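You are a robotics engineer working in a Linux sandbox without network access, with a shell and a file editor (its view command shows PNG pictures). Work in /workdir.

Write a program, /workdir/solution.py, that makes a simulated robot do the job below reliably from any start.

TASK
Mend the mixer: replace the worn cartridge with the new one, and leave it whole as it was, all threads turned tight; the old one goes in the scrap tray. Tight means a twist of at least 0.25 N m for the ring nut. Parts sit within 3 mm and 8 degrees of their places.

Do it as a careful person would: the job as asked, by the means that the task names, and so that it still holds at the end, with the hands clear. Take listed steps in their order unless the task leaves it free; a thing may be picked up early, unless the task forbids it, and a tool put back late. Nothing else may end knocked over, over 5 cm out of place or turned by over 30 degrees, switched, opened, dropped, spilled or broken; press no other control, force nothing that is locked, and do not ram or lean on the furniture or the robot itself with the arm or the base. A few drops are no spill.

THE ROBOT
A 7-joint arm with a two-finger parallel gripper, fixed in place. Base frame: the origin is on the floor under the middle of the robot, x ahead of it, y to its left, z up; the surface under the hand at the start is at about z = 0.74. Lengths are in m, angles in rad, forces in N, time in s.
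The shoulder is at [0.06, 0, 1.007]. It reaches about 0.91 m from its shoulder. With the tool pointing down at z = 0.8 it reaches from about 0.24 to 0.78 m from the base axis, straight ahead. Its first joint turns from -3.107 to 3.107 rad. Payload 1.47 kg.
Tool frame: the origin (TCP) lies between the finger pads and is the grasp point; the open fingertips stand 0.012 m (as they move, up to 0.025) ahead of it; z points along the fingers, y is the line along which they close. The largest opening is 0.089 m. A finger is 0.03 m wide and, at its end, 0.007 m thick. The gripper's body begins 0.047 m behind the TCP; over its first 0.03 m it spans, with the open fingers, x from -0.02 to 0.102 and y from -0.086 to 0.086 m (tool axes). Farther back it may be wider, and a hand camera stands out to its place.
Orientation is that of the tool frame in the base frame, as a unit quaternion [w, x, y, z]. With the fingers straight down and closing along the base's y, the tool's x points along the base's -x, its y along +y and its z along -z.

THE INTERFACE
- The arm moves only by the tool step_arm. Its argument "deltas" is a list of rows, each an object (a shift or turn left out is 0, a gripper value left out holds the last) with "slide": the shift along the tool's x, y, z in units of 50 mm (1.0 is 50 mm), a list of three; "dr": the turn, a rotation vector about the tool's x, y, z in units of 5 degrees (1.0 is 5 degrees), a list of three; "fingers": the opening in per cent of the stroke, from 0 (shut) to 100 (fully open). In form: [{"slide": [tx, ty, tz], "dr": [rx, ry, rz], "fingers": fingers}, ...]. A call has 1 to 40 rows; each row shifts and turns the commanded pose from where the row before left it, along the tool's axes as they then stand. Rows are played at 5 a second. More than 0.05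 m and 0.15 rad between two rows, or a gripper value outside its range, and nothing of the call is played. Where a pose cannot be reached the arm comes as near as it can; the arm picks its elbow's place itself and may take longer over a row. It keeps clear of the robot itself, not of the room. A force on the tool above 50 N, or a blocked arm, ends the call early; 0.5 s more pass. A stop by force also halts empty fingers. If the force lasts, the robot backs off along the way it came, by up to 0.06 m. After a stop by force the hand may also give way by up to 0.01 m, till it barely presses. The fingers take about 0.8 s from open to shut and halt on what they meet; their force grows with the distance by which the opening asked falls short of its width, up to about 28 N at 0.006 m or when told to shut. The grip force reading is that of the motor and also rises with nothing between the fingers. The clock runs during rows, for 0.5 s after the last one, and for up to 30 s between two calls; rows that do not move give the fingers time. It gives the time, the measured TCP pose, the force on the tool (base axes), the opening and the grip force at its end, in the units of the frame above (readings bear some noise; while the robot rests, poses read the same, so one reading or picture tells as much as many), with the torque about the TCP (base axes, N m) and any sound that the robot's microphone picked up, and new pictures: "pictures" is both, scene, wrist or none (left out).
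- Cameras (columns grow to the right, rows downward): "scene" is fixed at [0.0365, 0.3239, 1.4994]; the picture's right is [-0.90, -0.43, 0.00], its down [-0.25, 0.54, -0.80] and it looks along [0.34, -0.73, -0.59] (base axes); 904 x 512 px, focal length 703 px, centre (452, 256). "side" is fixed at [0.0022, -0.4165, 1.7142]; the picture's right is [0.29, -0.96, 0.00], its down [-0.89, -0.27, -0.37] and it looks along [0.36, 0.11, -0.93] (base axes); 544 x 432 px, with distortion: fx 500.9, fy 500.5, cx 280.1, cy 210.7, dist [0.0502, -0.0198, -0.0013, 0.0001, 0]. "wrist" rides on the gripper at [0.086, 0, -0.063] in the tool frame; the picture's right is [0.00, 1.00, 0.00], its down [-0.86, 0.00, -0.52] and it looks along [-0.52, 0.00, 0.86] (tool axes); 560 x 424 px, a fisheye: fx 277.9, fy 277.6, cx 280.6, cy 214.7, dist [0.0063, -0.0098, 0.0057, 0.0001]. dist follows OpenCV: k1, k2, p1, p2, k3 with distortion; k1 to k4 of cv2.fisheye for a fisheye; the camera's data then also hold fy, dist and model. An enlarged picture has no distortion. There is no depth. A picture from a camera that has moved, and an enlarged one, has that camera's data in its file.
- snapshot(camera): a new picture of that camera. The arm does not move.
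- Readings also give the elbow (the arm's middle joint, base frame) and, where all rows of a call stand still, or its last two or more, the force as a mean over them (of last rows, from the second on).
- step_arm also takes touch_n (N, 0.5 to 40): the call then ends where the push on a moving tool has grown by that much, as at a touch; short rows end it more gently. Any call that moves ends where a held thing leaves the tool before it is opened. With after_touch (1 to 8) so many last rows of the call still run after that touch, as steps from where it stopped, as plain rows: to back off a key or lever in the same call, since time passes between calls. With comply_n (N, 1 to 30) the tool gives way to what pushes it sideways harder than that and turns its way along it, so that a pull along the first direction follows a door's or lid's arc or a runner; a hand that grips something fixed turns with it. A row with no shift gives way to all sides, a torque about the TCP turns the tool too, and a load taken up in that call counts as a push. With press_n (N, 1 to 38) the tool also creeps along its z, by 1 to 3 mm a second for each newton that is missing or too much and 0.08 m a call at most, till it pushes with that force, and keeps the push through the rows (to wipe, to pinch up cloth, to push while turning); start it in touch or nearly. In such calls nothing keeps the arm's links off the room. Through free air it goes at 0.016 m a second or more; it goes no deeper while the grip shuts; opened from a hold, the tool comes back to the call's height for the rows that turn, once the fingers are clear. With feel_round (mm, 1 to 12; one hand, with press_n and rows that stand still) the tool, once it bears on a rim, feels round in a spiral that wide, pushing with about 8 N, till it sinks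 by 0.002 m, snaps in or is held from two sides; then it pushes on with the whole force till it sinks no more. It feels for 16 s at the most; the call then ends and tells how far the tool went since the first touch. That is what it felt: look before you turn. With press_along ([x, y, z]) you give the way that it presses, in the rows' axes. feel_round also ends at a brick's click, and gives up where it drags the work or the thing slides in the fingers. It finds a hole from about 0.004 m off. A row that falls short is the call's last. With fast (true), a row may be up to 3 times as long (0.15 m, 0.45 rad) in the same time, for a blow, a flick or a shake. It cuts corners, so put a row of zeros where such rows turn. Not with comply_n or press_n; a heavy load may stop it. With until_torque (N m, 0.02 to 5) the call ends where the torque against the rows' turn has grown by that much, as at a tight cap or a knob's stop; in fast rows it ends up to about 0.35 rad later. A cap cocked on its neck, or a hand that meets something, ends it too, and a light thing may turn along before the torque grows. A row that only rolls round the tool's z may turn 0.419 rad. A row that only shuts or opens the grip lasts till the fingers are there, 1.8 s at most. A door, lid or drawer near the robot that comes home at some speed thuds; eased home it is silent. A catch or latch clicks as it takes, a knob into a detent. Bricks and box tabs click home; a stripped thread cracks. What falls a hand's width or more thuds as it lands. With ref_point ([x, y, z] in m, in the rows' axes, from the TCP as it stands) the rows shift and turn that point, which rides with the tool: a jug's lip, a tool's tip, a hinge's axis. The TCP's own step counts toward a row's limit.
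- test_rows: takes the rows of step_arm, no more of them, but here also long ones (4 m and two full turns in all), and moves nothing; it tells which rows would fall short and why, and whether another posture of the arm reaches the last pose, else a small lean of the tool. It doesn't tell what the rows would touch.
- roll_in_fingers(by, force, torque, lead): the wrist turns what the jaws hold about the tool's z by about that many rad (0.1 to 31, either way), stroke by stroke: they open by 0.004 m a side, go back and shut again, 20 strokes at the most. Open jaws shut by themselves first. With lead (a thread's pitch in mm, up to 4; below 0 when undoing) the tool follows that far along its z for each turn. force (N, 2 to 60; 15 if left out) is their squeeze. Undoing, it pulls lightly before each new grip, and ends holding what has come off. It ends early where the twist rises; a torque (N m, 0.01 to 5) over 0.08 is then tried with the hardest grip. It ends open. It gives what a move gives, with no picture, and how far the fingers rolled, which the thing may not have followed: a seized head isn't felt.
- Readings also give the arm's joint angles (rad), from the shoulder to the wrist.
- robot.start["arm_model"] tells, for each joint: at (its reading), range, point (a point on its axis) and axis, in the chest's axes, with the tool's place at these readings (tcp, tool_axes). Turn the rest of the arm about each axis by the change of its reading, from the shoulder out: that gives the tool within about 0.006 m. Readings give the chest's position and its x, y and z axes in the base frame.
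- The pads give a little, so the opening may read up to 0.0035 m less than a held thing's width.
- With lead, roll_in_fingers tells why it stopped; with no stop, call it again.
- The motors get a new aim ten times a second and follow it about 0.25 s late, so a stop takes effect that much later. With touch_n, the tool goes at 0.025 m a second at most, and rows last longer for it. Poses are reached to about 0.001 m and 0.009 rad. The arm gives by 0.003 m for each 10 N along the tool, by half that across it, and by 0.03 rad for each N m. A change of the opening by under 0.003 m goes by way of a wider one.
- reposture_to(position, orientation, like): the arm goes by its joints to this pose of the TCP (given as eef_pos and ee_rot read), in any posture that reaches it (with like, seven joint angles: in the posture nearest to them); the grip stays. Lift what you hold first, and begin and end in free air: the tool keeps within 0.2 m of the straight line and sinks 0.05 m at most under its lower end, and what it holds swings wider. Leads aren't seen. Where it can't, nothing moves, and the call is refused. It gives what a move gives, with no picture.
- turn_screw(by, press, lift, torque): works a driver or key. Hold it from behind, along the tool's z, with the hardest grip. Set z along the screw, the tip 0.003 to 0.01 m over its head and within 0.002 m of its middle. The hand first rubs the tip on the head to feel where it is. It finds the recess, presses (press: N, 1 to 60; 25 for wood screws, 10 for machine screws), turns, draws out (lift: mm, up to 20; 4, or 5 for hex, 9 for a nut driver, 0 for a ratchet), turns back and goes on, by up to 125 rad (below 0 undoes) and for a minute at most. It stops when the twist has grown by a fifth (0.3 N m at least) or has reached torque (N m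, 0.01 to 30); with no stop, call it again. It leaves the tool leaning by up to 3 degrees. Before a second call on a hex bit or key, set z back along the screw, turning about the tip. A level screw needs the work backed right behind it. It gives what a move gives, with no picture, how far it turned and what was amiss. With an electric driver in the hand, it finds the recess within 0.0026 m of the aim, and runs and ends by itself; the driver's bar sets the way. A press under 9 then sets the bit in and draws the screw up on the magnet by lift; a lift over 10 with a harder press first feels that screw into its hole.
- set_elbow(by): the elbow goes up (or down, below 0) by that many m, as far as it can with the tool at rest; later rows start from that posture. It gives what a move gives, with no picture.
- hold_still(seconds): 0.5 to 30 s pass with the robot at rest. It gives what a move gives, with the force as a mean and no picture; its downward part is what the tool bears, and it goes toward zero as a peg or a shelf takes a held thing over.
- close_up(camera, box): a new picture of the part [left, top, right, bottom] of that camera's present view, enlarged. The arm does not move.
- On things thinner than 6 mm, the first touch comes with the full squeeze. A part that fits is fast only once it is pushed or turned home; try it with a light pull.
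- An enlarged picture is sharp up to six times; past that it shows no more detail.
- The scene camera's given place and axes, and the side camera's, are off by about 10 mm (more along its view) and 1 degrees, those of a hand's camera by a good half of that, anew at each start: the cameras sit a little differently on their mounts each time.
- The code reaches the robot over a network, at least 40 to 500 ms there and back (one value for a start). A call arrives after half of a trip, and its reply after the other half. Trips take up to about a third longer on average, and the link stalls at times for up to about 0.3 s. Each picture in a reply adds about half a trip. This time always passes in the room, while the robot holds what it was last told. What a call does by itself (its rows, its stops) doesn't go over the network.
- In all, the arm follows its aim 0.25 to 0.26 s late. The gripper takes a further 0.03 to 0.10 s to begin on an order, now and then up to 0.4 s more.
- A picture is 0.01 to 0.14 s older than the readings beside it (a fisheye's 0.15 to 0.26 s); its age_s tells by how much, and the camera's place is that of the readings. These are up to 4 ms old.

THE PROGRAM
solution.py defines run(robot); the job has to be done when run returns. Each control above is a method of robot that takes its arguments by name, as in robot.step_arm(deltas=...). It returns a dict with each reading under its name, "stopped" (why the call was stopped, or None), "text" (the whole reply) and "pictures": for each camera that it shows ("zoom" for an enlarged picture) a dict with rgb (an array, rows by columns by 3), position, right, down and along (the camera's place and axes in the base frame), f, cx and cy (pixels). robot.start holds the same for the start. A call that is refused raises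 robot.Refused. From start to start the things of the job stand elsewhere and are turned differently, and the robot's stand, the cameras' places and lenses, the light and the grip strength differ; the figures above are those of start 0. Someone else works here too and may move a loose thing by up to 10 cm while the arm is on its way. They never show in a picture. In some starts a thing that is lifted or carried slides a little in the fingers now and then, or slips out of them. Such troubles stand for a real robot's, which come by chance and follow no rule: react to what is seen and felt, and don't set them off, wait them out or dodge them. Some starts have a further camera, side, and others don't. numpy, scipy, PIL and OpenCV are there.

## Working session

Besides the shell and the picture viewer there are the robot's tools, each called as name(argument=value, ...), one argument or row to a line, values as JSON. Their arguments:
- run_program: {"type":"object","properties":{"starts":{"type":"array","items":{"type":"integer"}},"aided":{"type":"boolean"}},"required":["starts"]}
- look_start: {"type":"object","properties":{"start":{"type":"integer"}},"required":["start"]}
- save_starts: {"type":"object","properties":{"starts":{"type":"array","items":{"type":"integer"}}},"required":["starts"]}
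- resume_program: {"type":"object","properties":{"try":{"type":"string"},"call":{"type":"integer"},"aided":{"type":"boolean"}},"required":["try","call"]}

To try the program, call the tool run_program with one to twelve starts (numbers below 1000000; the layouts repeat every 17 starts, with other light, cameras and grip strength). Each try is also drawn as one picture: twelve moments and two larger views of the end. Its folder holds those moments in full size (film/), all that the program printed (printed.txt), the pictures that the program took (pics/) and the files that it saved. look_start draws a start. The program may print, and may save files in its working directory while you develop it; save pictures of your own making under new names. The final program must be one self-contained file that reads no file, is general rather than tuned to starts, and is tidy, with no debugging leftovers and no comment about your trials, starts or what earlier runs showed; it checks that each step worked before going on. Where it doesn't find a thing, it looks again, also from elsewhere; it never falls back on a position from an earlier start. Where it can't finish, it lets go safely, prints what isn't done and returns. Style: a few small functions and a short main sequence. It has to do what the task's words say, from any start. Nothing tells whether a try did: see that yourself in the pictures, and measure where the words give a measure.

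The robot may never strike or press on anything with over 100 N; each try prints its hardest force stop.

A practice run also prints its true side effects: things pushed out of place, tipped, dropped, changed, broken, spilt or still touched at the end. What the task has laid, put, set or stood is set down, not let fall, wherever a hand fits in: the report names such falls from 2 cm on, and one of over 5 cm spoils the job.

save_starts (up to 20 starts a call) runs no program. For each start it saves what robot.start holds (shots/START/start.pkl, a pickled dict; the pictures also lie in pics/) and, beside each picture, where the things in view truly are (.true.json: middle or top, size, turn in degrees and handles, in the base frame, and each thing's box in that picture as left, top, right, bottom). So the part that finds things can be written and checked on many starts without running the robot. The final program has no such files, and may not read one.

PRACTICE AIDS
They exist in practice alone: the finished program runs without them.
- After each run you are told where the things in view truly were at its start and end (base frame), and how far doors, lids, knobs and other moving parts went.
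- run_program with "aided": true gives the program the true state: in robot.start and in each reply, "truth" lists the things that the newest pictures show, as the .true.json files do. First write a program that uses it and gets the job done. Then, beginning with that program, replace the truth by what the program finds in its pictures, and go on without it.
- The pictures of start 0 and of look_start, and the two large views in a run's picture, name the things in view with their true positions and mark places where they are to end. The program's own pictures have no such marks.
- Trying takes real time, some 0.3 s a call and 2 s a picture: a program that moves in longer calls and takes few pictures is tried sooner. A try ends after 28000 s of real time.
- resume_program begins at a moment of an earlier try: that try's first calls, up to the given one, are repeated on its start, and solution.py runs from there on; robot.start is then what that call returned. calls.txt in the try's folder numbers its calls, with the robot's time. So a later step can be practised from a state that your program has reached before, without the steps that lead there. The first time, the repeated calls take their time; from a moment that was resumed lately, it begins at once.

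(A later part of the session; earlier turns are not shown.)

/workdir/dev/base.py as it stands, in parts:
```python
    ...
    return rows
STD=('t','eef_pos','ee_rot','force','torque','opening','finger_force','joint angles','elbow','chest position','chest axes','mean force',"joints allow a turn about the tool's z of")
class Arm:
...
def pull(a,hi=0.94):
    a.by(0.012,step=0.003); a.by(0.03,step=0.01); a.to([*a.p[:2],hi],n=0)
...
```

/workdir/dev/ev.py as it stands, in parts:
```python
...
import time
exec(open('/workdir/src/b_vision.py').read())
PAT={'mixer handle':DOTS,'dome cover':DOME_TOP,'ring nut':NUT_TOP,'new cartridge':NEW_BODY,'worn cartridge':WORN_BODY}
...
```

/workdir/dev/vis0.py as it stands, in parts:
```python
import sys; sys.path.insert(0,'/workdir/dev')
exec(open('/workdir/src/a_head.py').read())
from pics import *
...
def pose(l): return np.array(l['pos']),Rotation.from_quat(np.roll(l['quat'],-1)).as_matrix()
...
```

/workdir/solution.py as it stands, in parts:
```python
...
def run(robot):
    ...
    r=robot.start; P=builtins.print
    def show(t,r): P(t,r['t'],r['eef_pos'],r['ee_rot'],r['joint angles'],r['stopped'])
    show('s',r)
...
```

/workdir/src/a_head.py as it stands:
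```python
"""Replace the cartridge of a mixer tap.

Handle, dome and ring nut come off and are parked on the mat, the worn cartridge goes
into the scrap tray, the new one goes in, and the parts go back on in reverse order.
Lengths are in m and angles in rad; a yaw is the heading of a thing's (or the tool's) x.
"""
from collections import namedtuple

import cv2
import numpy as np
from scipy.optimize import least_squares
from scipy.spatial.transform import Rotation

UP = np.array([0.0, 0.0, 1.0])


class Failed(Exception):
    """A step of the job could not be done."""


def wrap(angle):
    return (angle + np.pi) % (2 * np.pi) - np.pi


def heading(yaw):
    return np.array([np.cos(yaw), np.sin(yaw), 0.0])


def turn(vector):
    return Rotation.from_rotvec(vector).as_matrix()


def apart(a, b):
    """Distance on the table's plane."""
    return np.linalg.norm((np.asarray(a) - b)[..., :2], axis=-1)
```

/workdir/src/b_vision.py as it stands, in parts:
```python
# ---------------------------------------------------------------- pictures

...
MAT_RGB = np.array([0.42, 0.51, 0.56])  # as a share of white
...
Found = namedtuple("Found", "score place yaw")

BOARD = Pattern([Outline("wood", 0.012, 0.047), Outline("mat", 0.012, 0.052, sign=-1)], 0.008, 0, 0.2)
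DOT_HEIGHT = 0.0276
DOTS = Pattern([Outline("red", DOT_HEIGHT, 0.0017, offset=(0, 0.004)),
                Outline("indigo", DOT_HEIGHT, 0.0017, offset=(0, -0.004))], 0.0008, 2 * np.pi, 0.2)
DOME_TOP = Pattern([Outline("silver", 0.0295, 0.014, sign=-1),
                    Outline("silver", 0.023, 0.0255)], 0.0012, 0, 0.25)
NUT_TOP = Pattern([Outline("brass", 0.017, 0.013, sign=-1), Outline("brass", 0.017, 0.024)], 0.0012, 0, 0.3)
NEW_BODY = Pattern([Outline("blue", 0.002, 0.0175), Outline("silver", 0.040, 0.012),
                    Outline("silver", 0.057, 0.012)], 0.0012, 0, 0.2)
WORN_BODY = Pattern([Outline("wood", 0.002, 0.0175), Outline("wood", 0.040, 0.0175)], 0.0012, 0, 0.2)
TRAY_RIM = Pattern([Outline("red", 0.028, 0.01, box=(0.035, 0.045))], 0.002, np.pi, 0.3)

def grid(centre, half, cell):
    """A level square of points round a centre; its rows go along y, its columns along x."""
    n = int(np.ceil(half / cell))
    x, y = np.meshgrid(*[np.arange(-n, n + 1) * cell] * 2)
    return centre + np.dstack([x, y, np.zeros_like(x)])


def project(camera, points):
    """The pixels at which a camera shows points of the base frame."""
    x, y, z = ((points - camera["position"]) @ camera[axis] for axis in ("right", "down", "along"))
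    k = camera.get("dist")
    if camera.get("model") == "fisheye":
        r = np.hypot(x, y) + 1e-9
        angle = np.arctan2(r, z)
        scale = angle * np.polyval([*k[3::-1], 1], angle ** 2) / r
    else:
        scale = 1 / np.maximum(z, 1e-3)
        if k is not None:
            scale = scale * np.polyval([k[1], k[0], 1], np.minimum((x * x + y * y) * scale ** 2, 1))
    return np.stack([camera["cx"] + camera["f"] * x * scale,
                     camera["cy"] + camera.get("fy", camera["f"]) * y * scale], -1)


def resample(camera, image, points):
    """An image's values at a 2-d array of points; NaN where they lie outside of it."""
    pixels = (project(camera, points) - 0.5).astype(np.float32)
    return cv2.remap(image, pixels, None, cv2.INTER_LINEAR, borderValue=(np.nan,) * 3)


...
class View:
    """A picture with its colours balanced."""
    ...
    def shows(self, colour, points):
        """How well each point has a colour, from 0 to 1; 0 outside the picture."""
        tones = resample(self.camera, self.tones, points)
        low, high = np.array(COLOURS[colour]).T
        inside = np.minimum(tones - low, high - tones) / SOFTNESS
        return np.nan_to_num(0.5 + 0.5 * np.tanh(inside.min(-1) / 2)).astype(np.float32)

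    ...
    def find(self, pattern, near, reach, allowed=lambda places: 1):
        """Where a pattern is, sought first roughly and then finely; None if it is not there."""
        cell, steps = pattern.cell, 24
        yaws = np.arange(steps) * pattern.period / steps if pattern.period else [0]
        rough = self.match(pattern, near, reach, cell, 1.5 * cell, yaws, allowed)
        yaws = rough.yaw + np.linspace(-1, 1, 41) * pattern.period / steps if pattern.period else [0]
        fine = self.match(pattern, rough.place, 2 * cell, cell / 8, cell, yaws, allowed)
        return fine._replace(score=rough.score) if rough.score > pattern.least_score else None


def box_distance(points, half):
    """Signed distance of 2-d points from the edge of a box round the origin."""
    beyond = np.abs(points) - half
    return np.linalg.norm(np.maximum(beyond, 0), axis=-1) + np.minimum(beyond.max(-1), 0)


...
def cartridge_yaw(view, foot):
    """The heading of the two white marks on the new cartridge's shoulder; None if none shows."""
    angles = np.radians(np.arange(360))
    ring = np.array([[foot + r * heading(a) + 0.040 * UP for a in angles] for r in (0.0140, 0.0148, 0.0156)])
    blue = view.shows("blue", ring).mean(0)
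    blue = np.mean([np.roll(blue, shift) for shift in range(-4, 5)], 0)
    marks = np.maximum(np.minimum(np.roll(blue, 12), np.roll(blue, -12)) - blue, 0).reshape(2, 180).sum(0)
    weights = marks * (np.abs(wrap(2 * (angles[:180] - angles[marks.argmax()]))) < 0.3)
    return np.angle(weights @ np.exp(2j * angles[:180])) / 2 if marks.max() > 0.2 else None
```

```bash
cd /workdir && python3 - <<'EOF'
p='src/a_head.py'; s=open(p).read()
s=s.replace('from collections import namedtuple\n','import re\nfrom collections import namedtuple\n')
s=s.replace('''

class Failed(Exception):
    """A step of the job could not be done."""
''','''TRIES = 6


class Setback(Exception):
    """Something did not work; the step may be tried again."""
''')
open(p,'w').write(s)
p='src/b_vision.py'; s=open(p).read()
s=s.replace("0.008, 0, 0.2)","0.008, 0, 0.36)").replace("2 * np.pi, 0.2)","2 * np.pi, 0.55)").replace("0.0255)], 0.0012, 0, 0.25)","0.0255)], 0.0012, 0, 0.5)").replace("0.024)], 0.0012, 0, 0.3)","0.024)], 0.0012, 0, 0.5)").replace("0.057, 0.012)], 0.0012, 0, 0.2)","0.057, 0.012)], 0.0012, 0, 0.27)").replace("0.0175)], 0.0012, 0, 0.2)","0.0175)], 0.0012, 0, 0.3)").replace("np.pi, 0.3)","np.pi, 0.4)")
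s=s.replace('''        yaws = rough.yaw + np''','''        if rough.score < pattern.least_score:
            return None
        yaws = rough.yaw + np''').replace('''        return fine._replace(score=rough.score) if rough.score > pattern.least_score else None''','''        return fine._replace(score=rough.score)''')
open(p,'w').write(s)
EOF
cat > src/c_arm.py <<'EOF'
# ---------------------------------------------------------------- the arm and its camera

SHOULDER = np.array([0.06, 0.0, 0.0])
FULL_OPENING = 0.0889
ROLL_LIMIT = 2.7


def down(yaw):
    """The orientation of the tool pointing down."""
    return turn(yaw * UP) @ np.diag([1.0, -1.0, -1.0])


def yaw_of(rot):
    return np.arctan2(rot[1, 0] + rot[0, 1], rot[0, 0] - rot[1, 1])


def bearing(place):
    """The heading of a place from the shoulder."""
    return np.arctan2(place[..., 1], place[..., 0] - SHOULDER[0])


def roll_at(place, yaw):
    """The angle of the last joint with the elbow up and the tool pointing down."""
    return wrap(bearing(place) - yaw)


def tip_length(opening):
    """How far the fingertips stand ahead of the TCP."""
    return np.sqrt(0.055 ** 2 - (opening / 2 - 0.009) ** 2) - 0.030


def row(start, end):
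    """The row of step_arm that leads from one pose to another."""
    (pos, rot), (to_pos, to_rot) = start, end
    return {"slide": (rot.T @ (to_pos - pos) / 0.05).tolist(),
            "dr": (Rotation.from_matrix(rot.T @ to_rot).as_rotvec(degrees=True) / 5).tolist()}


class Arm:
    """Moves in the base frame, with the tool pointing down."""

    def __init__(self, robot):
        self.robot, self.now = robot, robot.start
        self.aim = self.pos, self.rot  # estimate of the pose that the robot was last told
        self.grip = None
        self.snapped = False  # whether the latest snap or pop heard was a snap

    @property
    def pos(self):
        return np.array(self.now["eef_pos"])

    @property
    def rot(self):
        return Rotation.from_quat(np.roll(self.now["ee_rot"], -1)).as_matrix()

    @property
    def yaw(self):
        return yaw_of(self.aim[1])

    def reachable(self, pos):
        """The point itself, or the highest one below it that the tool can reach."""
        level = self.robot.start["chest position"][2] - 0.247
        room = np.sqrt(max(0.644 ** 2 - (apart(pos, SHOULDER) - 0.076) ** 2, 0.05 ** 2))
        return np.array([pos[0], pos[1], min(pos[2], level + room)])

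    def play(self, rows, **options):
        """Play rows; tells whether they ran to their end."""
        for first in range(0, len(rows), 40):
            self.now = self.robot.step_arm(deltas=rows[first:first + 40], **options)
            for sound in re.findall("snap|pop", str(self.now.get("heard"))):
                self.snapped = sound == "snap"
            if self.now["stopped"]:
                break
        trust = 1 if self.now["stopped"] or "press_n" in options else 0.5
        pos, rot = self.aim
        self.aim = (pos + trust * (self.pos - pos),
                    rot @ turn(trust * Rotation.from_matrix(rot.T @ self.rot).as_rotvec()))
        if self.grip and self.now["opening"] < self.grip.part.width - 0.005:
            part, self.grip = self.grip.part, None
            raise Setback(f"the {part.name} slipped out of the fingers")
        return not self.now["stopped"]

    def move(self, pos, yaw=None, step=0.03, **options):
        """Move in a line, rolling the way that keeps the last joint in its range."""
        start, rot = self.aim
        yaw = self.yaw if yaw is None else yaw
        roll = self.now["joint angles"][6]
        roll += wrap(roll_at(start, self.yaw) - roll)
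        swing = wrap(bearing(pos) - bearing(start)) + roll - roll_at(pos, yaw)
        lean = Rotation.from_matrix(rot @ down(self.yaw).T).as_rotvec()
        count = int(max(np.linalg.norm(pos - start) / step, (abs(swing) + np.linalg.norm(lean)) / 0.135)) + 1
        poses = [self.aim] + [(self.reachable(start + t * (pos - start)),
                               turn((1 - t) * lean) @ down(self.yaw + t * swing))
                              for t in np.arange(1, count + 1) / count]
        if max(np.linalg.norm(b[0] - a[0]) for a, b in zip(poses, poses[1:])) > 0.049 and step > 0.002:
            return self.move(pos, yaw, step / 2, **options)
        self.aim = poses[-1]
        return self.play([row(a, b) for a, b in zip(poses, poses[1:])], **options)

    def go(self, pos, yaw=None, step=0.03):
        """Move through free air and make sure of having arrived."""
        yaw = self.yaw if yaw is None else yaw
        self.move(pos, yaw, step)
        if np.linalg.norm(self.pos - self.reachable(pos)) > 0.007 or abs(wrap(yaw_of(self.rot) - yaw)) > 0.05:
            raise Setback(f"the hand did not get to {np.round(pos, 3)}")

    def settle(self, pos, yaw=None):
        """Go to a pose and correct what is left of the error sideways."""
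        yaw = self.yaw if yaw is None else yaw
        for _ in range(4):
            self.go(pos, yaw)
            if apart(self.pos, pos) < 0.0007:
                return

    def level(self, z):
        """The point at a height over or under the tool."""
        return np.array([*self.aim[0][:2], z])

    def lower(self, z, force):
        """Go down until the tool bears on something with a force; False if it gets to z instead."""
        for _ in range(TRIES):
            if self.move(self.level(z), step=0.002, touch_n=5) and self.now["force"][2] < 2:
                return False
            self.play([{}] * 6, press_n=force)
            if self.now["force"][2] > force / 2:
                return True
        return False

    def spin(self, angle, rise=0.0, step=0.3, **options):
        """Roll the tool, clockwise as seen from above; tells whether it went all the way."""
        count = int(np.ceil(abs(angle) / step))
        pos, rot = self.aim
        self.aim = pos + rise * UP, rot @ turn(angle * UP)
        return self.play([row((pos, rot), (pos + rise / count * UP, rot @ turn(angle / count * UP)))] * count,
                         **options)

    def fingers(self, opening):
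        """Shut or open the fingers, which lets go of what they held; gives the opening reached."""
        self.grip = None
        self.play([{"fingers": min(100, 100 * opening / FULL_OPENING)}, {}, {}])
        return self.now["opening"]

    def raise_elbow(self):
        """Bring the elbow back over the arm if it has swung aside, where it would cost reach."""
        if abs(self.now["joint angles"][2]) > 0.5:
            like = [float(bearing(self.pos)), 0.2, 0, 1.6, 0, 1.4, float(roll_at(self.pos, self.yaw))]
            try:
                self.now = self.robot.reposture_to(position=self.now["eef_pos"],
                                                   orientation=self.now["ee_rot"], like=like)
                self.aim = self.pos, self.rot
            except self.robot.Refused:
                pass


def corrected(camera, rot, error):
    """A hand camera's data with the error of its mount (shift and turn, tool axes) taken out."""
    twist = turn(rot @ error[3:])
    axes = {axis: twist @ camera[axis] for axis in ("right", "down", "along")}
    return dict(camera, position=camera["position"] + rot @ error[:3], **axes)


class Eye:
    """The wrist camera."""

    def __init__(self, arm):
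        self.arm, self.white, self.error = arm, None, np.zeros(6)
        self.first = arm.now["pictures"]["wrist"], arm.pos, arm.rot

    def look(self, point=None, radius=None):
        """A new picture: the whole of it, or enlarged round a point."""
        arm = self.arm
        arm.play([{}])
        if point is None:
            camera = arm.robot.snapshot(camera="wrist")["pictures"]["wrist"]
        else:
            camera = arm.robot.close_up(camera="wrist", box=self.box(point, radius))["pictures"]["zoom"]
        return View(corrected(camera, arm.rot, self.error), self.white)

    def box(self, point, radius):
        """The part of the present picture that shows the surroundings of a point."""
        camera, pos, rot = self.first
        point = pos + rot @ self.arm.rot.T @ (point - self.arm.pos)
        size = np.array(camera["rgb"].shape[1::-1])
        half = int(np.clip(camera["f"] * radius / np.linalg.norm(point - camera["position"]), 45, 160))
        centre = np.clip(project(camera, point).astype(int), half, size - half)
        return [*(centre - half).tolist(), *(centre + half).tolist()]

    def balance(self, view, mixer):
        """Take the colour balance from the mat round the mixer."""
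        points = grid(mixer, 0.15, 0.005)
        colours = resample(view.camera, view.rgb, points)[apart(points, mixer) > 0.07]
        self.white = np.nanmedian(colours, 0) / MAT_RGB


EOF
cat > src/d_bench.py <<'EOF'
# ---------------------------------------------------------------- the parts and the bench

# width: between the fingers; hold: height of the fingertips over the part's foot when gripped;
# seat, rim: height of its foot over the table when fitted, and where it can first meet the mixer;
# top, probe: height at which fingertips of that opening meet the fitted part;
# flats: the turn between two ways of gripping it (0 if it is round).
Part = namedtuple("Part", "name pattern width hold seat rim top probe flats radius height lever")
HANDLE = Part("handle", DOTS, 0.0375, 0.004, 0.120, 0.138, 0.1467, 0, np.pi, 0.019, 0.035, 0.072)
DOME = Part("dome", DOME_TOP, 0.0545, 0.003, 0.088, 0.106, 0.1167, 0.03, 0, 0.028, 0.029, 0)
NUT = Part("ring nut", NUT_TOP, 0.048, 0.003, 0.089, 0.106, 0.106, 0.03, 0, 0.024, 0.017, 0)
WORN = Part("worn cartridge", WORN_BODY, 0.0238, 0.0425, 0.063, 0.101, 0.138, 0, 0, 0.018, 0.075, 0)
NEW = Part("new cartridge", NEW_BODY, 0.009, 0.059, 0.063, 0.101, 0.138, 0, np.pi / 2, 0.018, 0.075, 0)

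TABLE_GUESS = 0.74
TRAVEL_HEIGHT, SURVEY_HEIGHT = 0.22, 0.28  # of the TCP over the table
FINGER_PLAY = 0.018  # how much wider than a part the fingers open
SLIDE_ROOM = 0.016  # how far a part may have slid down in the fingers
LOW, WALL = 0.035, 9.0  # heights taken for unknown things on the mat and beside it
ALL_YAWS = np.arange(16) * np.pi / 8


def footprint(place, yaw, radius, length, top):
    """Points round a disc that is drawn out along a heading, each with the height of its top."""
    points = [place + along * heading(yaw) + radius * heading(angle)
              for along in np.arange(0, length + 0.01, 0.012) for angle in ALL_YAWS]
    return np.array(points) * [1, 1, 0] + top * UP


def hand_boxes(part):
    """Fingers, knuckles and body of the hand at a part: underside, middle along x, half sizes."""
    half = (part.width + FINGER_PLAY) / 2
    return [(part.hold, 0, (0.016, half + 0.02)),
            (part.hold + 0.03, 0, (0.022, half + 0.04)),
            (part.hold + 0.066, 0.033, (0.077, 0.086))]


class Bench:
    """What stands where: the mixer, the mat, the tray and the parts on the mat."""

    def __init__(self, mixer, yaw, views):
        self.mixer, self.yaw = mixer, yaw
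        self.tray, self.lying = None, {}
        cells = grid(mixer, 0.42, 0.005)
        mat = np.max([view.shows("mat", cells) for view in views], 0) > 0.5
        mat = cv2.morphologyEx(cv2.medianBlur(mat.astype(np.uint8), 3), cv2.MORPH_OPEN, np.ones((3, 3)))
        labels = cv2.connectedComponents(mat, connectivity=4)[1]
        near = labels[(apart(cells, mixer) < 0.14) & (mat > 0)]
        if near.size < 500:
            raise Setback("the mat round the mixer was not seen")
        mat = (labels == np.bincount(near).argmax()) & (apart(cells, mixer) > 0.06)
        outside = np.ones(mat.shape, np.uint8)
        cv2.fillConvexPoly(outside, cv2.convexHull(cv2.findNonZero(mat.astype(np.uint8))), 0)
        self.beyond = cv2.distanceTransform(outside, cv2.DIST_L2, 5) * 0.005
        self.spots = cells[::3, ::3][mat[::3, ::3]]
        cells, mat, beyond = cells[::2, ::2] * [1, 1, 0], mat[::2, ::2], self.beyond[::2, ::2]
        self.obstacles = np.vstack([cells[~mat & (beyond < 0.012)] + LOW * UP,
                                    cells[np.abs(beyond - 0.034) < 0.007] + WALL * UP,
                                    footprint(mixer, yaw, 0.028, 0, WORN.top),
                                    footprint(mixer, yaw, 0.013, 0.1, 0.1)])

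    def on_mat(self, places):
        """Whether places lie on the mat, or just beside it, and clear of the mixer."""
        index = np.rint((places - self.mixer) / 0.005).astype(int) + len(self.beyond) // 2
        index = np.clip(index, 0, len(self.beyond) - 1)
        return (self.beyond[index[..., 1], index[..., 0]] < 0.03) & (apart(places, self.mixer) > 0.045)

    def clearance(self, part, boxes, places, yaw):
        """At each place, the least distance of some boxes from all that stands as high as they."""
        others = [footprint(found.place, found.yaw, other.radius, other.lever, other.height)
                  for other, found in self.lying.items() if other is not part]
        points = np.vstack([self.obstacles, *others])
        room = np.full(len(places), 1.0)
        for underside, middle, half in boxes:
            local = (points[points[:, 2] > underside] - places[:, None]) @ turn(yaw * UP)
            room = np.minimum(room, box_distance(local[..., :2] - (middle, 0), half).min(1))
        return room

    def best_pose(self, part, boxes, places, yaws, costs=0):
        """The place and tool yaw, out of some, that leave most room, and that room."""
        poses = []
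        for yaw in yaws:
            room = self.clearance(part, boxes, places, yaw)
            roll = np.maximum(np.abs(roll_at(places, yaw)), abs(roll_at(self.mixer, yaw)))
            worth = np.minimum(room, 0.03) - costs - 0.001 * roll - (roll > ROLL_LIMIT)
            best = worth.argmax()
            poses.append((worth[best], places[best], yaw, room[best]))
        return max(poses, key=lambda pose: pose[0])[1:]

    def grip_pose(self, part, found):
        """Where to grip a part on the mat."""
        yaws = found.yaw + np.arange(0, 6.2, part.flats) if part.flats else ALL_YAWS
        if part is HANDLE:
            yaws = [yaw for yaw in yaws if abs(roll_at(self.mixer, self.yaw + yaw - found.yaw)) < ROLL_LIMIT]
        return self.best_pose(part, hand_boxes(part), found.place[None], yaws)[:2]

    def parking_boxes(self, grip):
        part = grip.part
        own = (0, np.cos(grip.yaw) * part.lever / 2, (part.radius + part.lever / 2, part.radius))
        return hand_boxes(part) + [own]

    def parking_pose(self, grip):
        """A free spot for the held part, near the mixer and well within reach."""
        costs = 0.02 * apart(self.spots, self.mixer) + np.maximum(apart(self.spots, SHOULDER) - 0.66, 0) \
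            + np.maximum(0.33 - apart(self.spots, SHOULDER), 0)
        place, yaw, room = self.best_pose(grip.part, self.parking_boxes(grip), self.spots, ALL_YAWS, costs)
        if room < 0:
            raise Setback(f"there is no free spot for the {grip.part.name}")
        return place, yaw

    def still_free(self, view, grip, place, yaw):
        """Note the things that a picture shows round a parking spot; tells whether they leave room."""
        cells = grid(place, 0.06 + grip.part.lever / 2, 0.005)
        colours = ("blue", "red") if grip.part is HANDLE else ("blue", "red", "brass", "silver")
        taken = np.max([view.shows(colour, cells) for colour in colours], 0) > 0.7
        taken = cv2.erode(taken.astype(np.uint8), np.ones((2, 2))) > 0
        self.obstacles = np.vstack([self.obstacles, cells[taken] * [1, 1, 0] + LOW * UP])
        return self.clearance(grip.part, self.parking_boxes(grip), place[None], yaw)[0] > -0.002

    def tray_pose(self, tray):
        """Where to stand the worn cartridge in the tray."""
        shifts = grid(np.zeros(3), 1, 0.5).reshape(-1, 3) * [0.012, 0.022, 0]
        places = tray.place + shifts @ turn(-tray.yaw * UP)
        costs = 0.05 * apart(places, tray.place) + np.maximum(apart(places, SHOULDER) - 0.69, 0)
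        return self.best_pose(WORN, hand_boxes(WORN), places, ALL_YAWS, costs)[:2]


def mixer_guesses(pictures):
    """Places where the cameras show a wooden board on the mat, the best agreed on first."""
    centre = SHOULDER + TABLE_GUESS * UP
    finds = [View(camera).find(BOARD, centre, 0.75, lambda places: apart(places, centre) < 0.75)
             for camera in pictures]
    finds = [found for found in finds if found]
    finds.sort(key=lambda a: -a.score - sum(b.score for b in finds if apart(a.place, b.place) < 0.07))
    return [found.place for found in finds]


def find_mixer(arm, eye):
    """Bring the hand over the mixer and give its rough place."""
    pictures = list(arm.robot.start["pictures"].values())
    for direction in (0, 0.7, 1.4, -0.7, -1.4, None):
        for guess in mixer_guesses(pictures):
            arm.raise_elbow()
            arm.go(guess - 0.05 * heading(bearing(guess)) + (SURVEY_HEIGHT + 0.03) * UP, bearing(guess))
            view = eye.look()
            board = view.find(BOARD, guess, 0.1)
            if board:
                eye.balance(view, board.place)
                foot = board.place + HANDLE.seat * UP
                handle = eye.look(foot + DOT_HEIGHT * UP, 0.08).find(DOTS, foot, 0.06)
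                if handle:
                    return handle.place - HANDLE.seat * UP
                eye.white = None
        if direction is not None:
            arm.go(SHOULDER + 0.36 * heading(direction) + (TABLE_GUESS + 0.38) * UP, direction)
            pictures = [eye.look().camera, arm.robot.snapshot(camera="scene")["pictures"]["scene"]]
    raise Setback("the mixer was not found")


def dots_of(mixer, yaw):
    """The red and the blue dot of the fitted handle."""
    middle = mixer + (HANDLE.seat + DOT_HEIGHT) * UP
    return middle + np.outer([1, -1], 0.004 * heading(yaw + np.pi / 2))


def calibrate(sightings, guess, height_doubt):
    """The camera's error, and the mixer's place and yaw, that explain sightings of the dots."""
    def misses(x):
        dots, out = dots_of(x[6:9], x[9]), []
        for camera, rot, seen in sightings:
            scale = np.linalg.norm(dots[0] - camera["position"]) / camera["f"]
            out.append((project(corrected(camera, rot, x[:6]), dots) - project(camera, seen)) * scale)
        return np.r_[np.ravel(out) / 0.0002, x[:3] / 0.006, x[3:6] / 0.01, (x[8] - guess[2]) / height_doubt]

    red, blue = sightings[0][2]
    start = [*np.zeros(6), *guess, np.arctan2(*(red - blue)[1::-1]) - np.pi / 2]
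    fit = least_squares(misses, start, loss="soft_l1", f_scale=2, x_scale=0.001)
    if np.median(np.abs(fit.fun)) > 2:
        raise Setback("the pictures of the handle do not agree")
    return fit.x[:6], fit.x[6:9], fit.x[9]


def feel_top(arm, mixer, part, force):
    """How much higher than when fitted a part stands on the mixer; None if it is not there."""
    arm.fingers(part.probe)
    expected = mixer + (part.top + tip_length(part.probe)) * UP
    arm.settle(expected + 0.04 * UP)
    touched = arm.lower(expected[2] - (0.012 if force is None else 0.003), force or 10)
    excess = arm.pos[2] - expected[2]
    arm.go(expected + 0.04 * UP, step=0.01)
    return excess if touched else None


def survey(arm, eye):
    """Find the mixer, calibrate the wrist camera on its handle, and map the mat."""
    eye.error, eye.white = np.zeros(6), None
    guess = find_mixer(arm, eye)
    arm.raise_elbow()
    sightings, wide = [], []
    for roll, height in [(roll, SURVEY_HEIGHT) for roll in (2.3, 0.8, -0.8, -2.3)] \
            + [(roll, TRAVEL_HEIGHT - 0.015) for roll in (-2.0, 0, 2.0)]:
        arm.go(guess + height * UP, bearing(guess) - roll)
        view = eye.look(dots_of(guess, 0)[0], 0.04)
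        handle = view.find(DOTS, guess + HANDLE.seat * UP, 0.035)
        if handle:
            sightings.append((view.camera, arm.rot, dots_of(handle.place - HANDLE.seat * UP, handle.yaw)))
        if height == SURVEY_HEIGHT:
            wide.append((eye.look().camera, arm.rot))
    if len(sightings) < 5:
        raise Setback("the handle was not seen from enough sides")
    _, mixer, _ = calibrate(sightings, guess, 0.01)
    excess = feel_top(arm, mixer, HANDLE, None)
    if excess is None:
        raise Setback("the handle was not felt")
    eye.error, mixer, yaw = calibrate(sightings, mixer + excess * UP, 0.0001)
    views = [View(corrected(camera, rot, eye.error), eye.white) for camera, rot in wide]
    bench = Bench(mixer, yaw, views)
    bench.tray = best_find(bench, views, TRAY_RIM)
    bench.lying[NEW] = best_find(bench, views, NEW_BODY) or Found(0, bench.spots[0], 0)
    return bench


def find_on_mat(bench, view, pattern, near, reach):
    """A thing on the mat, within reach of a place; None if the picture doesn't show it."""
    found = view.find(pattern, near, reach, bench.on_mat)
    if found and pattern is NEW_BODY:
        yaw = cartridge_yaw(view, found.place)
        return None if yaw is None else found._replace(yaw=yaw)
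    return found


def best_find(bench, views, pattern):
    """The clearest sight of a thing anywhere on the mat in some pictures, or None."""
    low, high = bench.spots.min(0), bench.spots.max(0)
    finds = [find_on_mat(bench, view, pattern, (low + high) / 2, (high - low).max() / 2 + 0.02) for view in views]
    return max(filter(None, finds), key=lambda found: found.score, default=None)


EOF
cat > src/e_job.py <<'EOF'
# ---------------------------------------------------------------- the job

Grip = namedtuple("Grip", "part offset yaw")  # the part's foot in tool axes; its yaw less the tool's
PITCH = 0.0015
STROKE = 4.4  # the hand's turn for one grip of the nut
THREAD_LENGTH = 0.0044
TIGHT = 0.25  # N m
SEAT_TOLERANCE = 0.0015


class Job:
    def __init__(self, arm, eye, bench):
        self.arm, self.eye, self.bench = arm, eye, bench
        self.mixer = bench.mixer

    def rise(self):
        self.arm.go(self.arm.level(self.mixer[2] + TRAVEL_HEIGHT))

    def travel(self, place, yaw, height=TRAVEL_HEIGHT):
        """Go over a place. Wide turns are made over the mixer, where the hand has room all round."""
        arm = self.arm
        if arm.pos[2] < self.mixer[2] + TRAVEL_HEIGHT - 0.01:
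            self.rise()
        arm.raise_elbow()
        if abs(roll_at(self.mixer, yaw) - roll_at(self.mixer, arm.yaw)) > 0.25:
            if apart(arm.pos, self.mixer) > 0.01:
                arm.go(self.mixer + height * UP)
            arm.go(self.mixer + height * UP, yaw)
        arm.go(place + height * UP, yaw)

    def scan(self, pattern):
        """Seek a thing all over the mat: from over the mixer, then from beside it."""
        for shift, rolls in ((0, (2.3, 0.8, -0.8, -2.3)), (0.07, (-2.6, -1.55, -0.5, 0.5, 1.55, 2.6))):
            for roll in rolls:
                yaw = bearing(self.mixer) - roll
                self.travel(self.mixer - shift * heading(yaw), yaw, SURVEY_HEIGHT)
                found = best_find(self.bench, [self.eye.look()], pattern)
                if found:
                    return found
        return None

    def visit(self, name, pattern, known, choose_pose):
        """Go over a thing on the mat, following it if it has been moved; gives it and the pose."""
        for _ in range(TRIES):
            known = known or self.scan(pattern)
            if not known:
                break
            place, yaw = choose_pose(known)
            self.travel(place, yaw)
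            found = find_on_mat(self.bench, self.eye.look(known.place, 0.14), pattern, known.place, 0.11)
            if found and apart(found.place, known.place) < 0.007:
                period = pattern.period or np.pi
                if abs(wrap((found.yaw - known.yaw) * 2 * np.pi / period)) * period / (2 * np.pi) < 0.2:
                    return found, place, yaw
            known = found
        raise Setback(f"the {name} was not found")

    def close_on(self, part):
        if abs(self.arm.fingers(0) - part.width) > 0.0025:
            raise Setback(f"the {part.name} is not between the fingers as it should be")

    def grasp(self, part, foot, part_yaw, yaw):
        """Come down round a part from straight above, and grip it."""
        arm = self.arm
        target = foot + (part.hold + tip_length(part.width)) * UP
        arm.settle(target + 0.022 * UP, yaw)
        for _ in range(2):
            if arm.move(target, yaw, step=0.004, touch_n=7):
                break
        if arm.pos[2] > target[2] + 0.003:
            raise Setback(f"the fingers met something on their way to the {part.name}")
        self.close_on(part)
        return Grip(part, arm.rot.T @ (foot - arm.pos) * [1, 0, 1], wrap(part_yaw - yaw_of(arm.rot)))

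    def lift(self, grip):
        arm, z = self.arm, self.arm.pos[2]
        arm.grip = grip
        arm.go(arm.level(z + 0.012), step=0.003)
        arm.go(arm.level(z + 0.05), step=0.012)
        self.rise()

    def pick_from_mat(self, part):
        arm, bench = self.arm, self.bench
        arm.fingers(part.width + FINGER_PLAY)
        known, _, yaw = self.visit(part.name, part.pattern, bench.lying.pop(part),
                                   lambda found: bench.grip_pose(part, found))
        bench.lying[part] = known
        arm.go(known.place + (part.hold + tip_length(part.width) + 0.055) * UP)
        view = self.eye.look(known.place + part.height * 0.6 * UP, 0.045)
        found = find_on_mat(bench, view, part.pattern, known.place, 0.015)
        if not found:
            raise Setback(f"the {part.name} is no longer where it was")
        if part.flats:
            yaw += wrap((found.yaw - yaw) * 2 * np.pi / part.flats) * part.flats / (2 * np.pi)
        self.lift(self.grasp(part, found.place, found.yaw, yaw))

    def pick_from_mixer(self, part):
        arm, bench = self.arm, self.bench
        yaw = self.mixer_yaw(0)
        self.travel(self.mixer, bearing(self.mixer) - STROKE / 2 if part is NUT else yaw)
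        excess = feel_top(arm, self.mixer, part, 6)
        if excess is None:
            bench.lying[part] = None
            raise Setback(f"the {part.name} is not on the mixer")
        arm.fingers(part.width + FINGER_PLAY)
        grip = self.grasp(part, self.mixer + (part.seat + excess) * UP, bench.yaw, arm.yaw)
        if part is NUT:
            self.unscrew()
        self.lift(grip)

    def mixer_yaw(self, offset):
        """A tool yaw along the spout, forward or back, plus an offset, that the wrist allows."""
        yaw = self.bench.yaw + offset
        return yaw if abs(roll_at(self.mixer, yaw)) < ROLL_LIMIT else yaw + np.pi

    def pick(self, part):
        """Take up a part from where it was last known to be."""
        if part in self.bench.lying:
            self.pick_from_mat(part)
        else:
            self.pick_from_mixer(part)

    def over(self, foot, yaw):
        """The TCP's place that brings the held part's foot to a point."""
        return foot - down(yaw) @ self.arm.grip.offset

    def let_go(self):
        self.arm.fingers(self.arm.grip.part.width + FINGER_PLAY)
        self.arm.go(self.arm.level(self.arm.pos[2] + 0.045), step=0.015)

    def set_down(self, place):
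        """Lower the held part until it stands, and let go."""
        arm = self.arm
        target = self.over(place, arm.yaw)
        arm.go(target + (SLIDE_ROOM + 0.004) * UP)
        if not arm.lower(target[2] - 0.008, 4) or arm.pos[2] > target[2] + SLIDE_ROOM:
            raise Setback(f"the {arm.grip.part.name} did not come to stand")
        self.let_go()

    def park(self):
        """Stand the held part on a free spot of the mat."""
        grip = self.arm.grip
        for _ in range(TRIES):
            place, yaw = self.bench.parking_pose(grip)
            self.travel(place, yaw)
            if self.bench.still_free(self.eye.look(), grip, place, yaw):
                self.bench.lying[grip.part] = Found(1, place, yaw + grip.yaw if grip.part.flats else 0)
                return self.set_down(place)
        raise Setback(f"no spot was free for the {grip.part.name}")

    def remove(self, part):
        """Take a part off the mixer and park it."""
        if not self.arm.grip:
            self.pick(part)
        self.park()

    def scrap(self):
        """Take the worn cartridge out and stand it in the tray."""
        bench = self.bench
        if not self.arm.grip:
            self.pick(WORN)
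        bench.tray, place, _ = self.visit("scrap tray", TRAY_RIM, bench.tray, bench.tray_pose)
        bench.lying[WORN] = Found(1, place, 0)
        self.set_down(place + 0.004 * UP)
        self.rise()
        if not self.eye.look(place + 0.03 * UP, 0.07).find(WORN_BODY, place + 0.004 * UP, 0.012):
            raise Setback("the worn cartridge does not show in the tray")

    def insert(self):
        """Bring the held part onto its place on the mixer, feeling for the way in, and let go."""
        arm, grip = self.arm, self.arm.grip
        part, yaw = grip.part, self.mixer_yaw(-grip.yaw if grip.part.flats else 0)
        self.travel(self.mixer, yaw)
        self.bench.lying.pop(part, None)
        home = self.over(self.mixer + (part.seat + THREAD_LENGTH * (part is NUT)) * UP, yaw)
        above = self.over(self.mixer + (part.rim + SLIDE_ROOM) * UP, yaw)
        slack = SLIDE_ROOM if part is NEW else 0.002  # a cartridge that deep is in the bore
        arm.snapped = False
        for _ in range(3):
            arm.settle(above, yaw)
            arm.lower(home[2] - 0.005, 6)
            if not arm.snapped and arm.pos[2] > home[2] + slack:
                arm.play([{}] * 4, press_n=10, feel_round=5)
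            if arm.snapped or arm.pos[2] < home[2] + max(slack, 0.011):
                return self.let_go()
            arm.go(arm.level(above[2]), step=0.01)
        raise Setback(f"the {part.name} does not go onto the mixer")

    def install(self, part):
        """Fit a part, push it home with the fingertips, and make sure that it is seated."""
        arm = self.arm
        if arm.grip or (part not in self.bench.lying and self.stands_on_mixer(part)):
            self.remove(part)
        self.pick_from_mat(part)
        self.insert()
        if part is NUT:
            self.screw_on()
        excess = feel_top(arm, self.mixer, part, 10)
        if excess is None or abs(excess) > SEAT_TOLERANCE:
            raise Setback(f"the {part.name} is not seated")
        if part in (DOME, HANDLE) and not arm.snapped:
            raise Setback(f"the {part.name} has not snapped on")

    def stands_on_mixer(self, part):
        self.travel(self.mixer, self.mixer_yaw(0))
        if feel_top(self.arm, self.mixer, part, 6) is None:
            self.bench.lying[part] = None
        return part not in self.bench.lying

    def regrip_nut(self, z, roll):
        """Open, wind the hand back to a roll of the last joint, and grip the nut again."""
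        arm = self.arm
        arm.fingers(NUT.width + FINGER_PLAY)
        arm.spin(roll - roll_at(self.mixer, arm.yaw), step=0.4)
        arm.settle(np.array([*self.mixer[:2], z]))
        self.close_on(NUT)

    def unscrew(self):
        """Turn the gripped nut back, stroke by stroke, until it follows a light pull."""
        arm, z = self.arm, self.arm.pos[2]
        rise = PITCH * STROKE / (2 * np.pi)
        for stroke in range(1, 13):
            arm.spin(-STROKE, rise)
            if arm.move(arm.level(arm.pos[2] + 0.006), step=0.001, touch_n=5):
                return
            self.regrip_nut(z + min(stroke * rise, THREAD_LENGTH), STROKE / 2)
        raise Setback("the ring nut does not come off")

    def screw_on(self):
        """Run the nut down its thread and tighten it."""
        arm = self.arm
        seated = self.mixer[2] + NUT.seat + NUT.hold + tip_length(NUT.width)
        z = seated + THREAD_LENGTH
        for _ in range(12):
            self.regrip_nut(z, -STROKE / 2)
            ran_freely = arm.spin(STROKE, step=0.2, press_n=4, until_torque=TIGHT)
            z = max(arm.pos[2], seated)
            if not ran_freely and self.tighten(seated):
                arm.fingers(NUT.width + FINGER_PLAY)
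                return arm.go(arm.level(seated + 0.045), step=0.015)
        raise Setback("the ring nut does not get tight")

    def tighten(self, z):
        """Turn on in small steps until the fingers slip; tells whether the twist was high enough."""
        self.regrip_nut(z, -0.7)
        twists = []
        for _ in range(28):
            self.arm.spin(0.05)
            twists.append(self.arm.now["torque"][2])
        return np.convolve(twists, np.ones(4) / 4, "valid").max() > 1.25 * TIGHT

    def recover(self):
        """After a setback: free the fingers unless they hold a part, and get clear."""
        arm = self.arm
        if not arm.grip:
            arm.fingers(arm.now["opening"] + FINGER_PLAY)
        arm.move(arm.level(max(arm.pos[2], self.mixer[2] + TRAVEL_HEIGHT)), step=0.012)

    def attempt(self, step, *args):
        """Do a step, beginning it anew after setbacks; tells whether it is done."""
        for _ in range(TRIES):
            try:
                step(*args)
                return True
            except (Setback, self.arm.robot.Refused) as setback:
                print("Setback:", setback)
                self.recover()
        return False

    def stand_clear(self):
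        if self.arm.grip:
            self.park()
        self.travel(self.mixer, self.arm.yaw, SURVEY_HEIGHT)


def run(robot):
    arm = Arm(robot)
    eye = Eye(arm)
    for _ in range(3):
        try:
            job = Job(arm, eye, survey(arm, eye))
            break
        except (Setback, robot.Refused) as setback:
            print("Setback:", setback)
            arm.move(arm.level(max(arm.pos[2], TABLE_GUESS + SURVEY_HEIGHT)))
    else:
        print("Not done: the mixer could not be measured, so nothing was touched.")
        return
    steps = [("take off the handle", job.remove, HANDLE),
             ("take off the dome", job.remove, DOME),
             ("unscrew the ring nut", job.remove, NUT),
             ("put the worn cartridge in the scrap tray", job.scrap),
             ("put in the new cartridge", job.install, NEW),
             ("screw the ring nut tight", job.install, NUT),
             ("put on the dome", job.install, DOME),
             ("put on the handle", job.install, HANDLE)]
    while steps and job.attempt(*steps[0][1:]):
        steps.pop(0)
    job.attempt(job.stand_clear)
    print("Not done: " + "; ".join(step[0] for step in steps) if steps else "The mixer is mended.")
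EOF
cat > dev/harness.py <<'EOF'


# ======== development harness (not part of the program) ========
import builtins as _b, json as _json, inspect as _ins
_log = open('log.txt', 'w'); _truth = {}; _n = [0]
np.set_printoptions(precision=4, suppress=True, linewidth=200)
def _p(*a): _b.print(*a, file=_log, flush=True)
def print(*a): _b.print(*a); _p('PRINT', *a)
def _who():
    return '>'.join(f.function for f in _ins.stack(0)[::-1] if f.function in ('survey','find_mixer','feel_top','scan','visit','grasp','lift','set_down','park','scrap','insert','unscrew','screw_on','tighten','recover','travel','let_go','pick_from_mat','pick_from_mixer'))
class _Spy:
    def __init__(s, robot):
        s._r = robot; s.start = robot.start; s.Refused = robot.Refused; s._note(robot.start)
    def _note(s, r):
        for t in r.get('truth') or []: _truth[t['name']] = dict(t, n=_n[0])
    def __getattr__(s, name):
        def call(**k):
            r = getattr(s._r, name)(**k); _n[0] += 1; s._note(r)
            if name in ('snapshot', 'close_up'):
                _p('PIC', _json.dumps({'tag': _who(), 'n': _n[0], 'truth': {n: t for n, t in _truth.items() if any(w in n for w in ('cartridge','dome','mixer','nut','scrap','leaflet'))}}))
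            else:
                R = Rotation.from_quat(np.roll(r['ee_rot'], -1)).as_matrix()
                _p('  #%d' % _n[0], name[:4], _who(), *[a for a in k if a not in ('deltas','position','orientation','like')], 't%.0f' % r['t'], r['eef_pos'], 'y%.1f' % np.degrees(yaw_of(R)), 'F', r['force'], 'T', r['torque'][2], 'o', r['opening'], 'j', r['joint angles'][2], r['joint angles'][6], r.get('heard', ''), (r['stopped'] or '')[:70])
            return r
        return call
_NAMES = {id(DOTS): 'mixer handle', id(DOME_TOP): 'dome cover', id(NUT_TOP): 'ring nut', id(NEW_BODY): 'new cartridge', id(WORN_BODY): 'worn cartridge', id(TRAY_RIM): 'scrap', id(BOARD): 'board'}
def _where(name):
    t = _truth[name]; yaw = np.radians(t['yaw']); p = np.array(t.get('centre') or t['top'])
    return (p - 0.036 * heading(yaw) if name == 'mixer handle' else p), yaw, t.get('tilt')
_find = View.find
def _spy_find(self, pattern, near, reach, *a):
    f = _find(self, pattern, near, reach, *a); name = _NAMES.get(id(pattern), '?'); e = ''
    if f and name in _truth:
        p, y, tilt = _where(name); yy = cartridge_yaw(self, f.place) if name == 'new cartridge' else f.yaw if pattern.period else None
        e = 'err %.1f' % (apart(p, f.place) * 1000) + ('' if yy is None else ' yaw %.1f' % np.degrees(wrap(2 * (yy - y)) / 2))
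    _p('FIND', _n[0], name, 'reach %.3f' % reach, 'none' if not f else '%.2f %s' % (f.score, f.place), e)
    return f
View.find = _spy_find
_cal = calibrate
def calibrate(*a):
    o = _cal(*a); _p('CAL', len(a[0]), o[0] * 1000, o[1], '%.1f' % np.degrees(o[2])); return o
_feel = feel_top
def feel_top(arm, m, part, force):
    o = _feel(arm, m, part, force); _p('FEEL', part.name, force, o if o is None else '%.1f' % (o * 1000), arm.snapped); return o
_best = Bench.best_pose
def _spy_best(self, part, boxes, places, yaws, costs=0):
    o = _best(self, part, boxes, places, yaws, costs)
    _p('POSE', part.name, len(places), np.round((o[0] - self.mixer) @ turn(self.yaw * UP), 3)[:2], 'yaw %.0f room %.3f' % (np.degrees(wrap(o[1] - self.yaw)), o[2]))
    if len(places) > 100 and part is HANDLE:
        im = np.zeros((420, 420, 3), np.uint8)
        for pts, col in ((self.spots, (80, 80, 0)), (self.obstacles[self.obstacles[:, 2] < 0.05], (0, 255, 255)), (self.obstacles[self.obstacles[:, 2] > 0.05], (0, 0, 255)), (o[0][None], (255, 255, 255))):
            for q in (pts - self.mixer) @ turn(self.yaw * UP): cv2.circle(im, (int(210 + q[0] * 500), int(210 - q[1] * 500)), 2, col, -1)
        cv2.imwrite('map.png', im)
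    return o
Bench.best_pose = _spy_best
_run = run
def run(robot):
    _run(_Spy(robot))
EOF
cat > dev/build.sh <<'EOF'
#!/bin/bash
cd /workdir; cat src/[a-e]_*.py > clean.py
if [ "$1" = final ]; then cp clean.py solution.py; else cat clean.py dev/harness.py $1 > solution.py; fi
python3 -c "import runpy;runpy.run_path('clean.py')" && python3 -m pyflakes clean.py 2>/dev/null; wc -l clean.py
EOF
chmod +x dev/build.sh; dev/build.sh
```

```text
912 clean.py
```

run_program(
  starts=[121,135],
  aided=true,
)

```text
start 121: the program crashed; ended at 59 s after 40 calls; force stops 0; side effects: none; picture: runs/017_start121/film.png
truly, at the start (base frame, m): new cartridge middle [0.302, -0.25, 0.777], turned 65.0 degrees; dome cover middle [0.435, -0.265, 0.843], turned -90.0 degrees; mixer handle middle [0.435, -0.301, 0.878], turned -90.0 degrees; scrap top [0.323, -0.363, 0.744], turned 12.0 degrees; carrier handle middle [0.265, -0.027, 0.828], turned -90.0 degrees; yellow hood middle [0.435, -0.005, 0.763], turned -90.0 degrees; pink hood middle [0.355, -0.005, 0.763], turned -90.0 degrees; green hood middle [0.52, -0.005, 0.763], turned -90.0 degrees
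truly, at the end (base frame, m): new cartridge middle [0.302, -0.25, 0.777], turned 65.0 degrees; dome cover middle [0.435, -0.265, 0.843], turned -90.0 degrees; mixer handle middle [0.435, -0.301, 0.878], turned -90.0 degrees; scrap top [0.323, -0.363, 0.744], turned 12.0 degrees; scrap tray middle [0.323, -0.363, 0.754], turned 12.0 degrees; tap leaflet middle [0.697, -0.307, 0.873], turned -90.0 degrees; carrier handle middle [0.265, -0.027, 0.828], turned -90.0 degrees; yellow hood middle [0.435, -0.005, 0.763], turned -90.0 degrees; pink hood middle [0.355, -0.005, 0.763], turned -90.0 degrees; green hood middle [0.52, -0.005, 0.763], turned -90.0 degrees; vent insert middle [0.265, 0.043, 0.749], turned -90.0 degrees; green collar middle [0.36, 0.11, 0.749], turned -90.0 degrees
Traceback (most recent call last):
  File "solution.py", line 970, in run
    _run(_Spy(robot))
    ~~~~^^^^^^^^^^^^^
  File "solution.py", line 893, in run
    job = Job(arm, eye, survey(arm, eye))
                        ~~~~~~^^^^^^^^^^
  File "solution.py", line 593, in survey
    bench.lying[NEW] = best_find(bench, views, NEW_BODY) or Found(0, bench.spots[0], 0)
    ~~~~~~~~~~~^^^^^
TypeError: unhashable type: 'list'

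start 135: the program crashed; ended at 55 s after 40 calls; force stops 0; side effects: none; picture: runs/017_start135/film.png
truly, at the start (base frame, m): new cartridge middle [0.32, -0.602, 0.777], turned -159.0 degrees; dome cover middle [0.435, -0.465, 0.843], turned -90.0 degrees; mixer handle middle [0.435, -0.501, 0.878], turned -90.0 degrees; scrap top [0.287, -0.435, 0.744], turned 58.0 degrees; carrier handle middle [0.265, -0.227, 0.828], turned -90.0 degrees; scrap tray middle [0.287, -0.435, 0.754], turned 58.0 degrees; pink hood middle [0.355, -0.205, 0.763], turned -90.0 degrees
truly, at the end (base frame, m): new cartridge middle [0.32, -0.602, 0.777], turned -159.0 degrees; dome cover middle [0.435, -0.465, 0.843], turned -90.0 degrees; mixer handle middle [0.435, -0.501, 0.878], turned -90.0 degrees; scrap top [0.287, -0.435, 0.744], turned 58.0 degrees; scrap tray middle [0.287, -0.435, 0.754], turned 58.0 degrees; tap leaflet middle [0.713, -0.464, 0.873], turned -100.0 degrees; carrier handle middle [0.265, -0.227, 0.828], turned -90.0 degrees; yellow hood middle [0.435, -0.205, 0.763], turned -90.0 degrees; pink hood middle [0.355, -0.205, 0.763], turned -90.0 degrees; green hood middle [0.52, -0.205, 0.763], turned -90.0 degrees; vent insert middle [0.265, -0.157, 0.749], turned -90.0 degrees; green collar middle [0.36, -0.09, 0.749], turned -90.0 degrees
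Traceback (most recent call last):
  File "solution.py", line 970, in run
    _run(_Spy(robot))
    ~~~~^^^^^^^^^^^^^
  File "solution.py", line 893, in run
    job = Job(arm, eye, survey(arm, eye))
                        ~~~~~~^^^^^^^^^^
  File "solution.py", line 593, in survey
    bench.lying[NEW] = best_find(bench, views, NEW_BODY) or Found(0, bench.spots[0], 0)
    ~~~~~~~~~~~^^^^^
TypeError: unhashable type: 'list'
```

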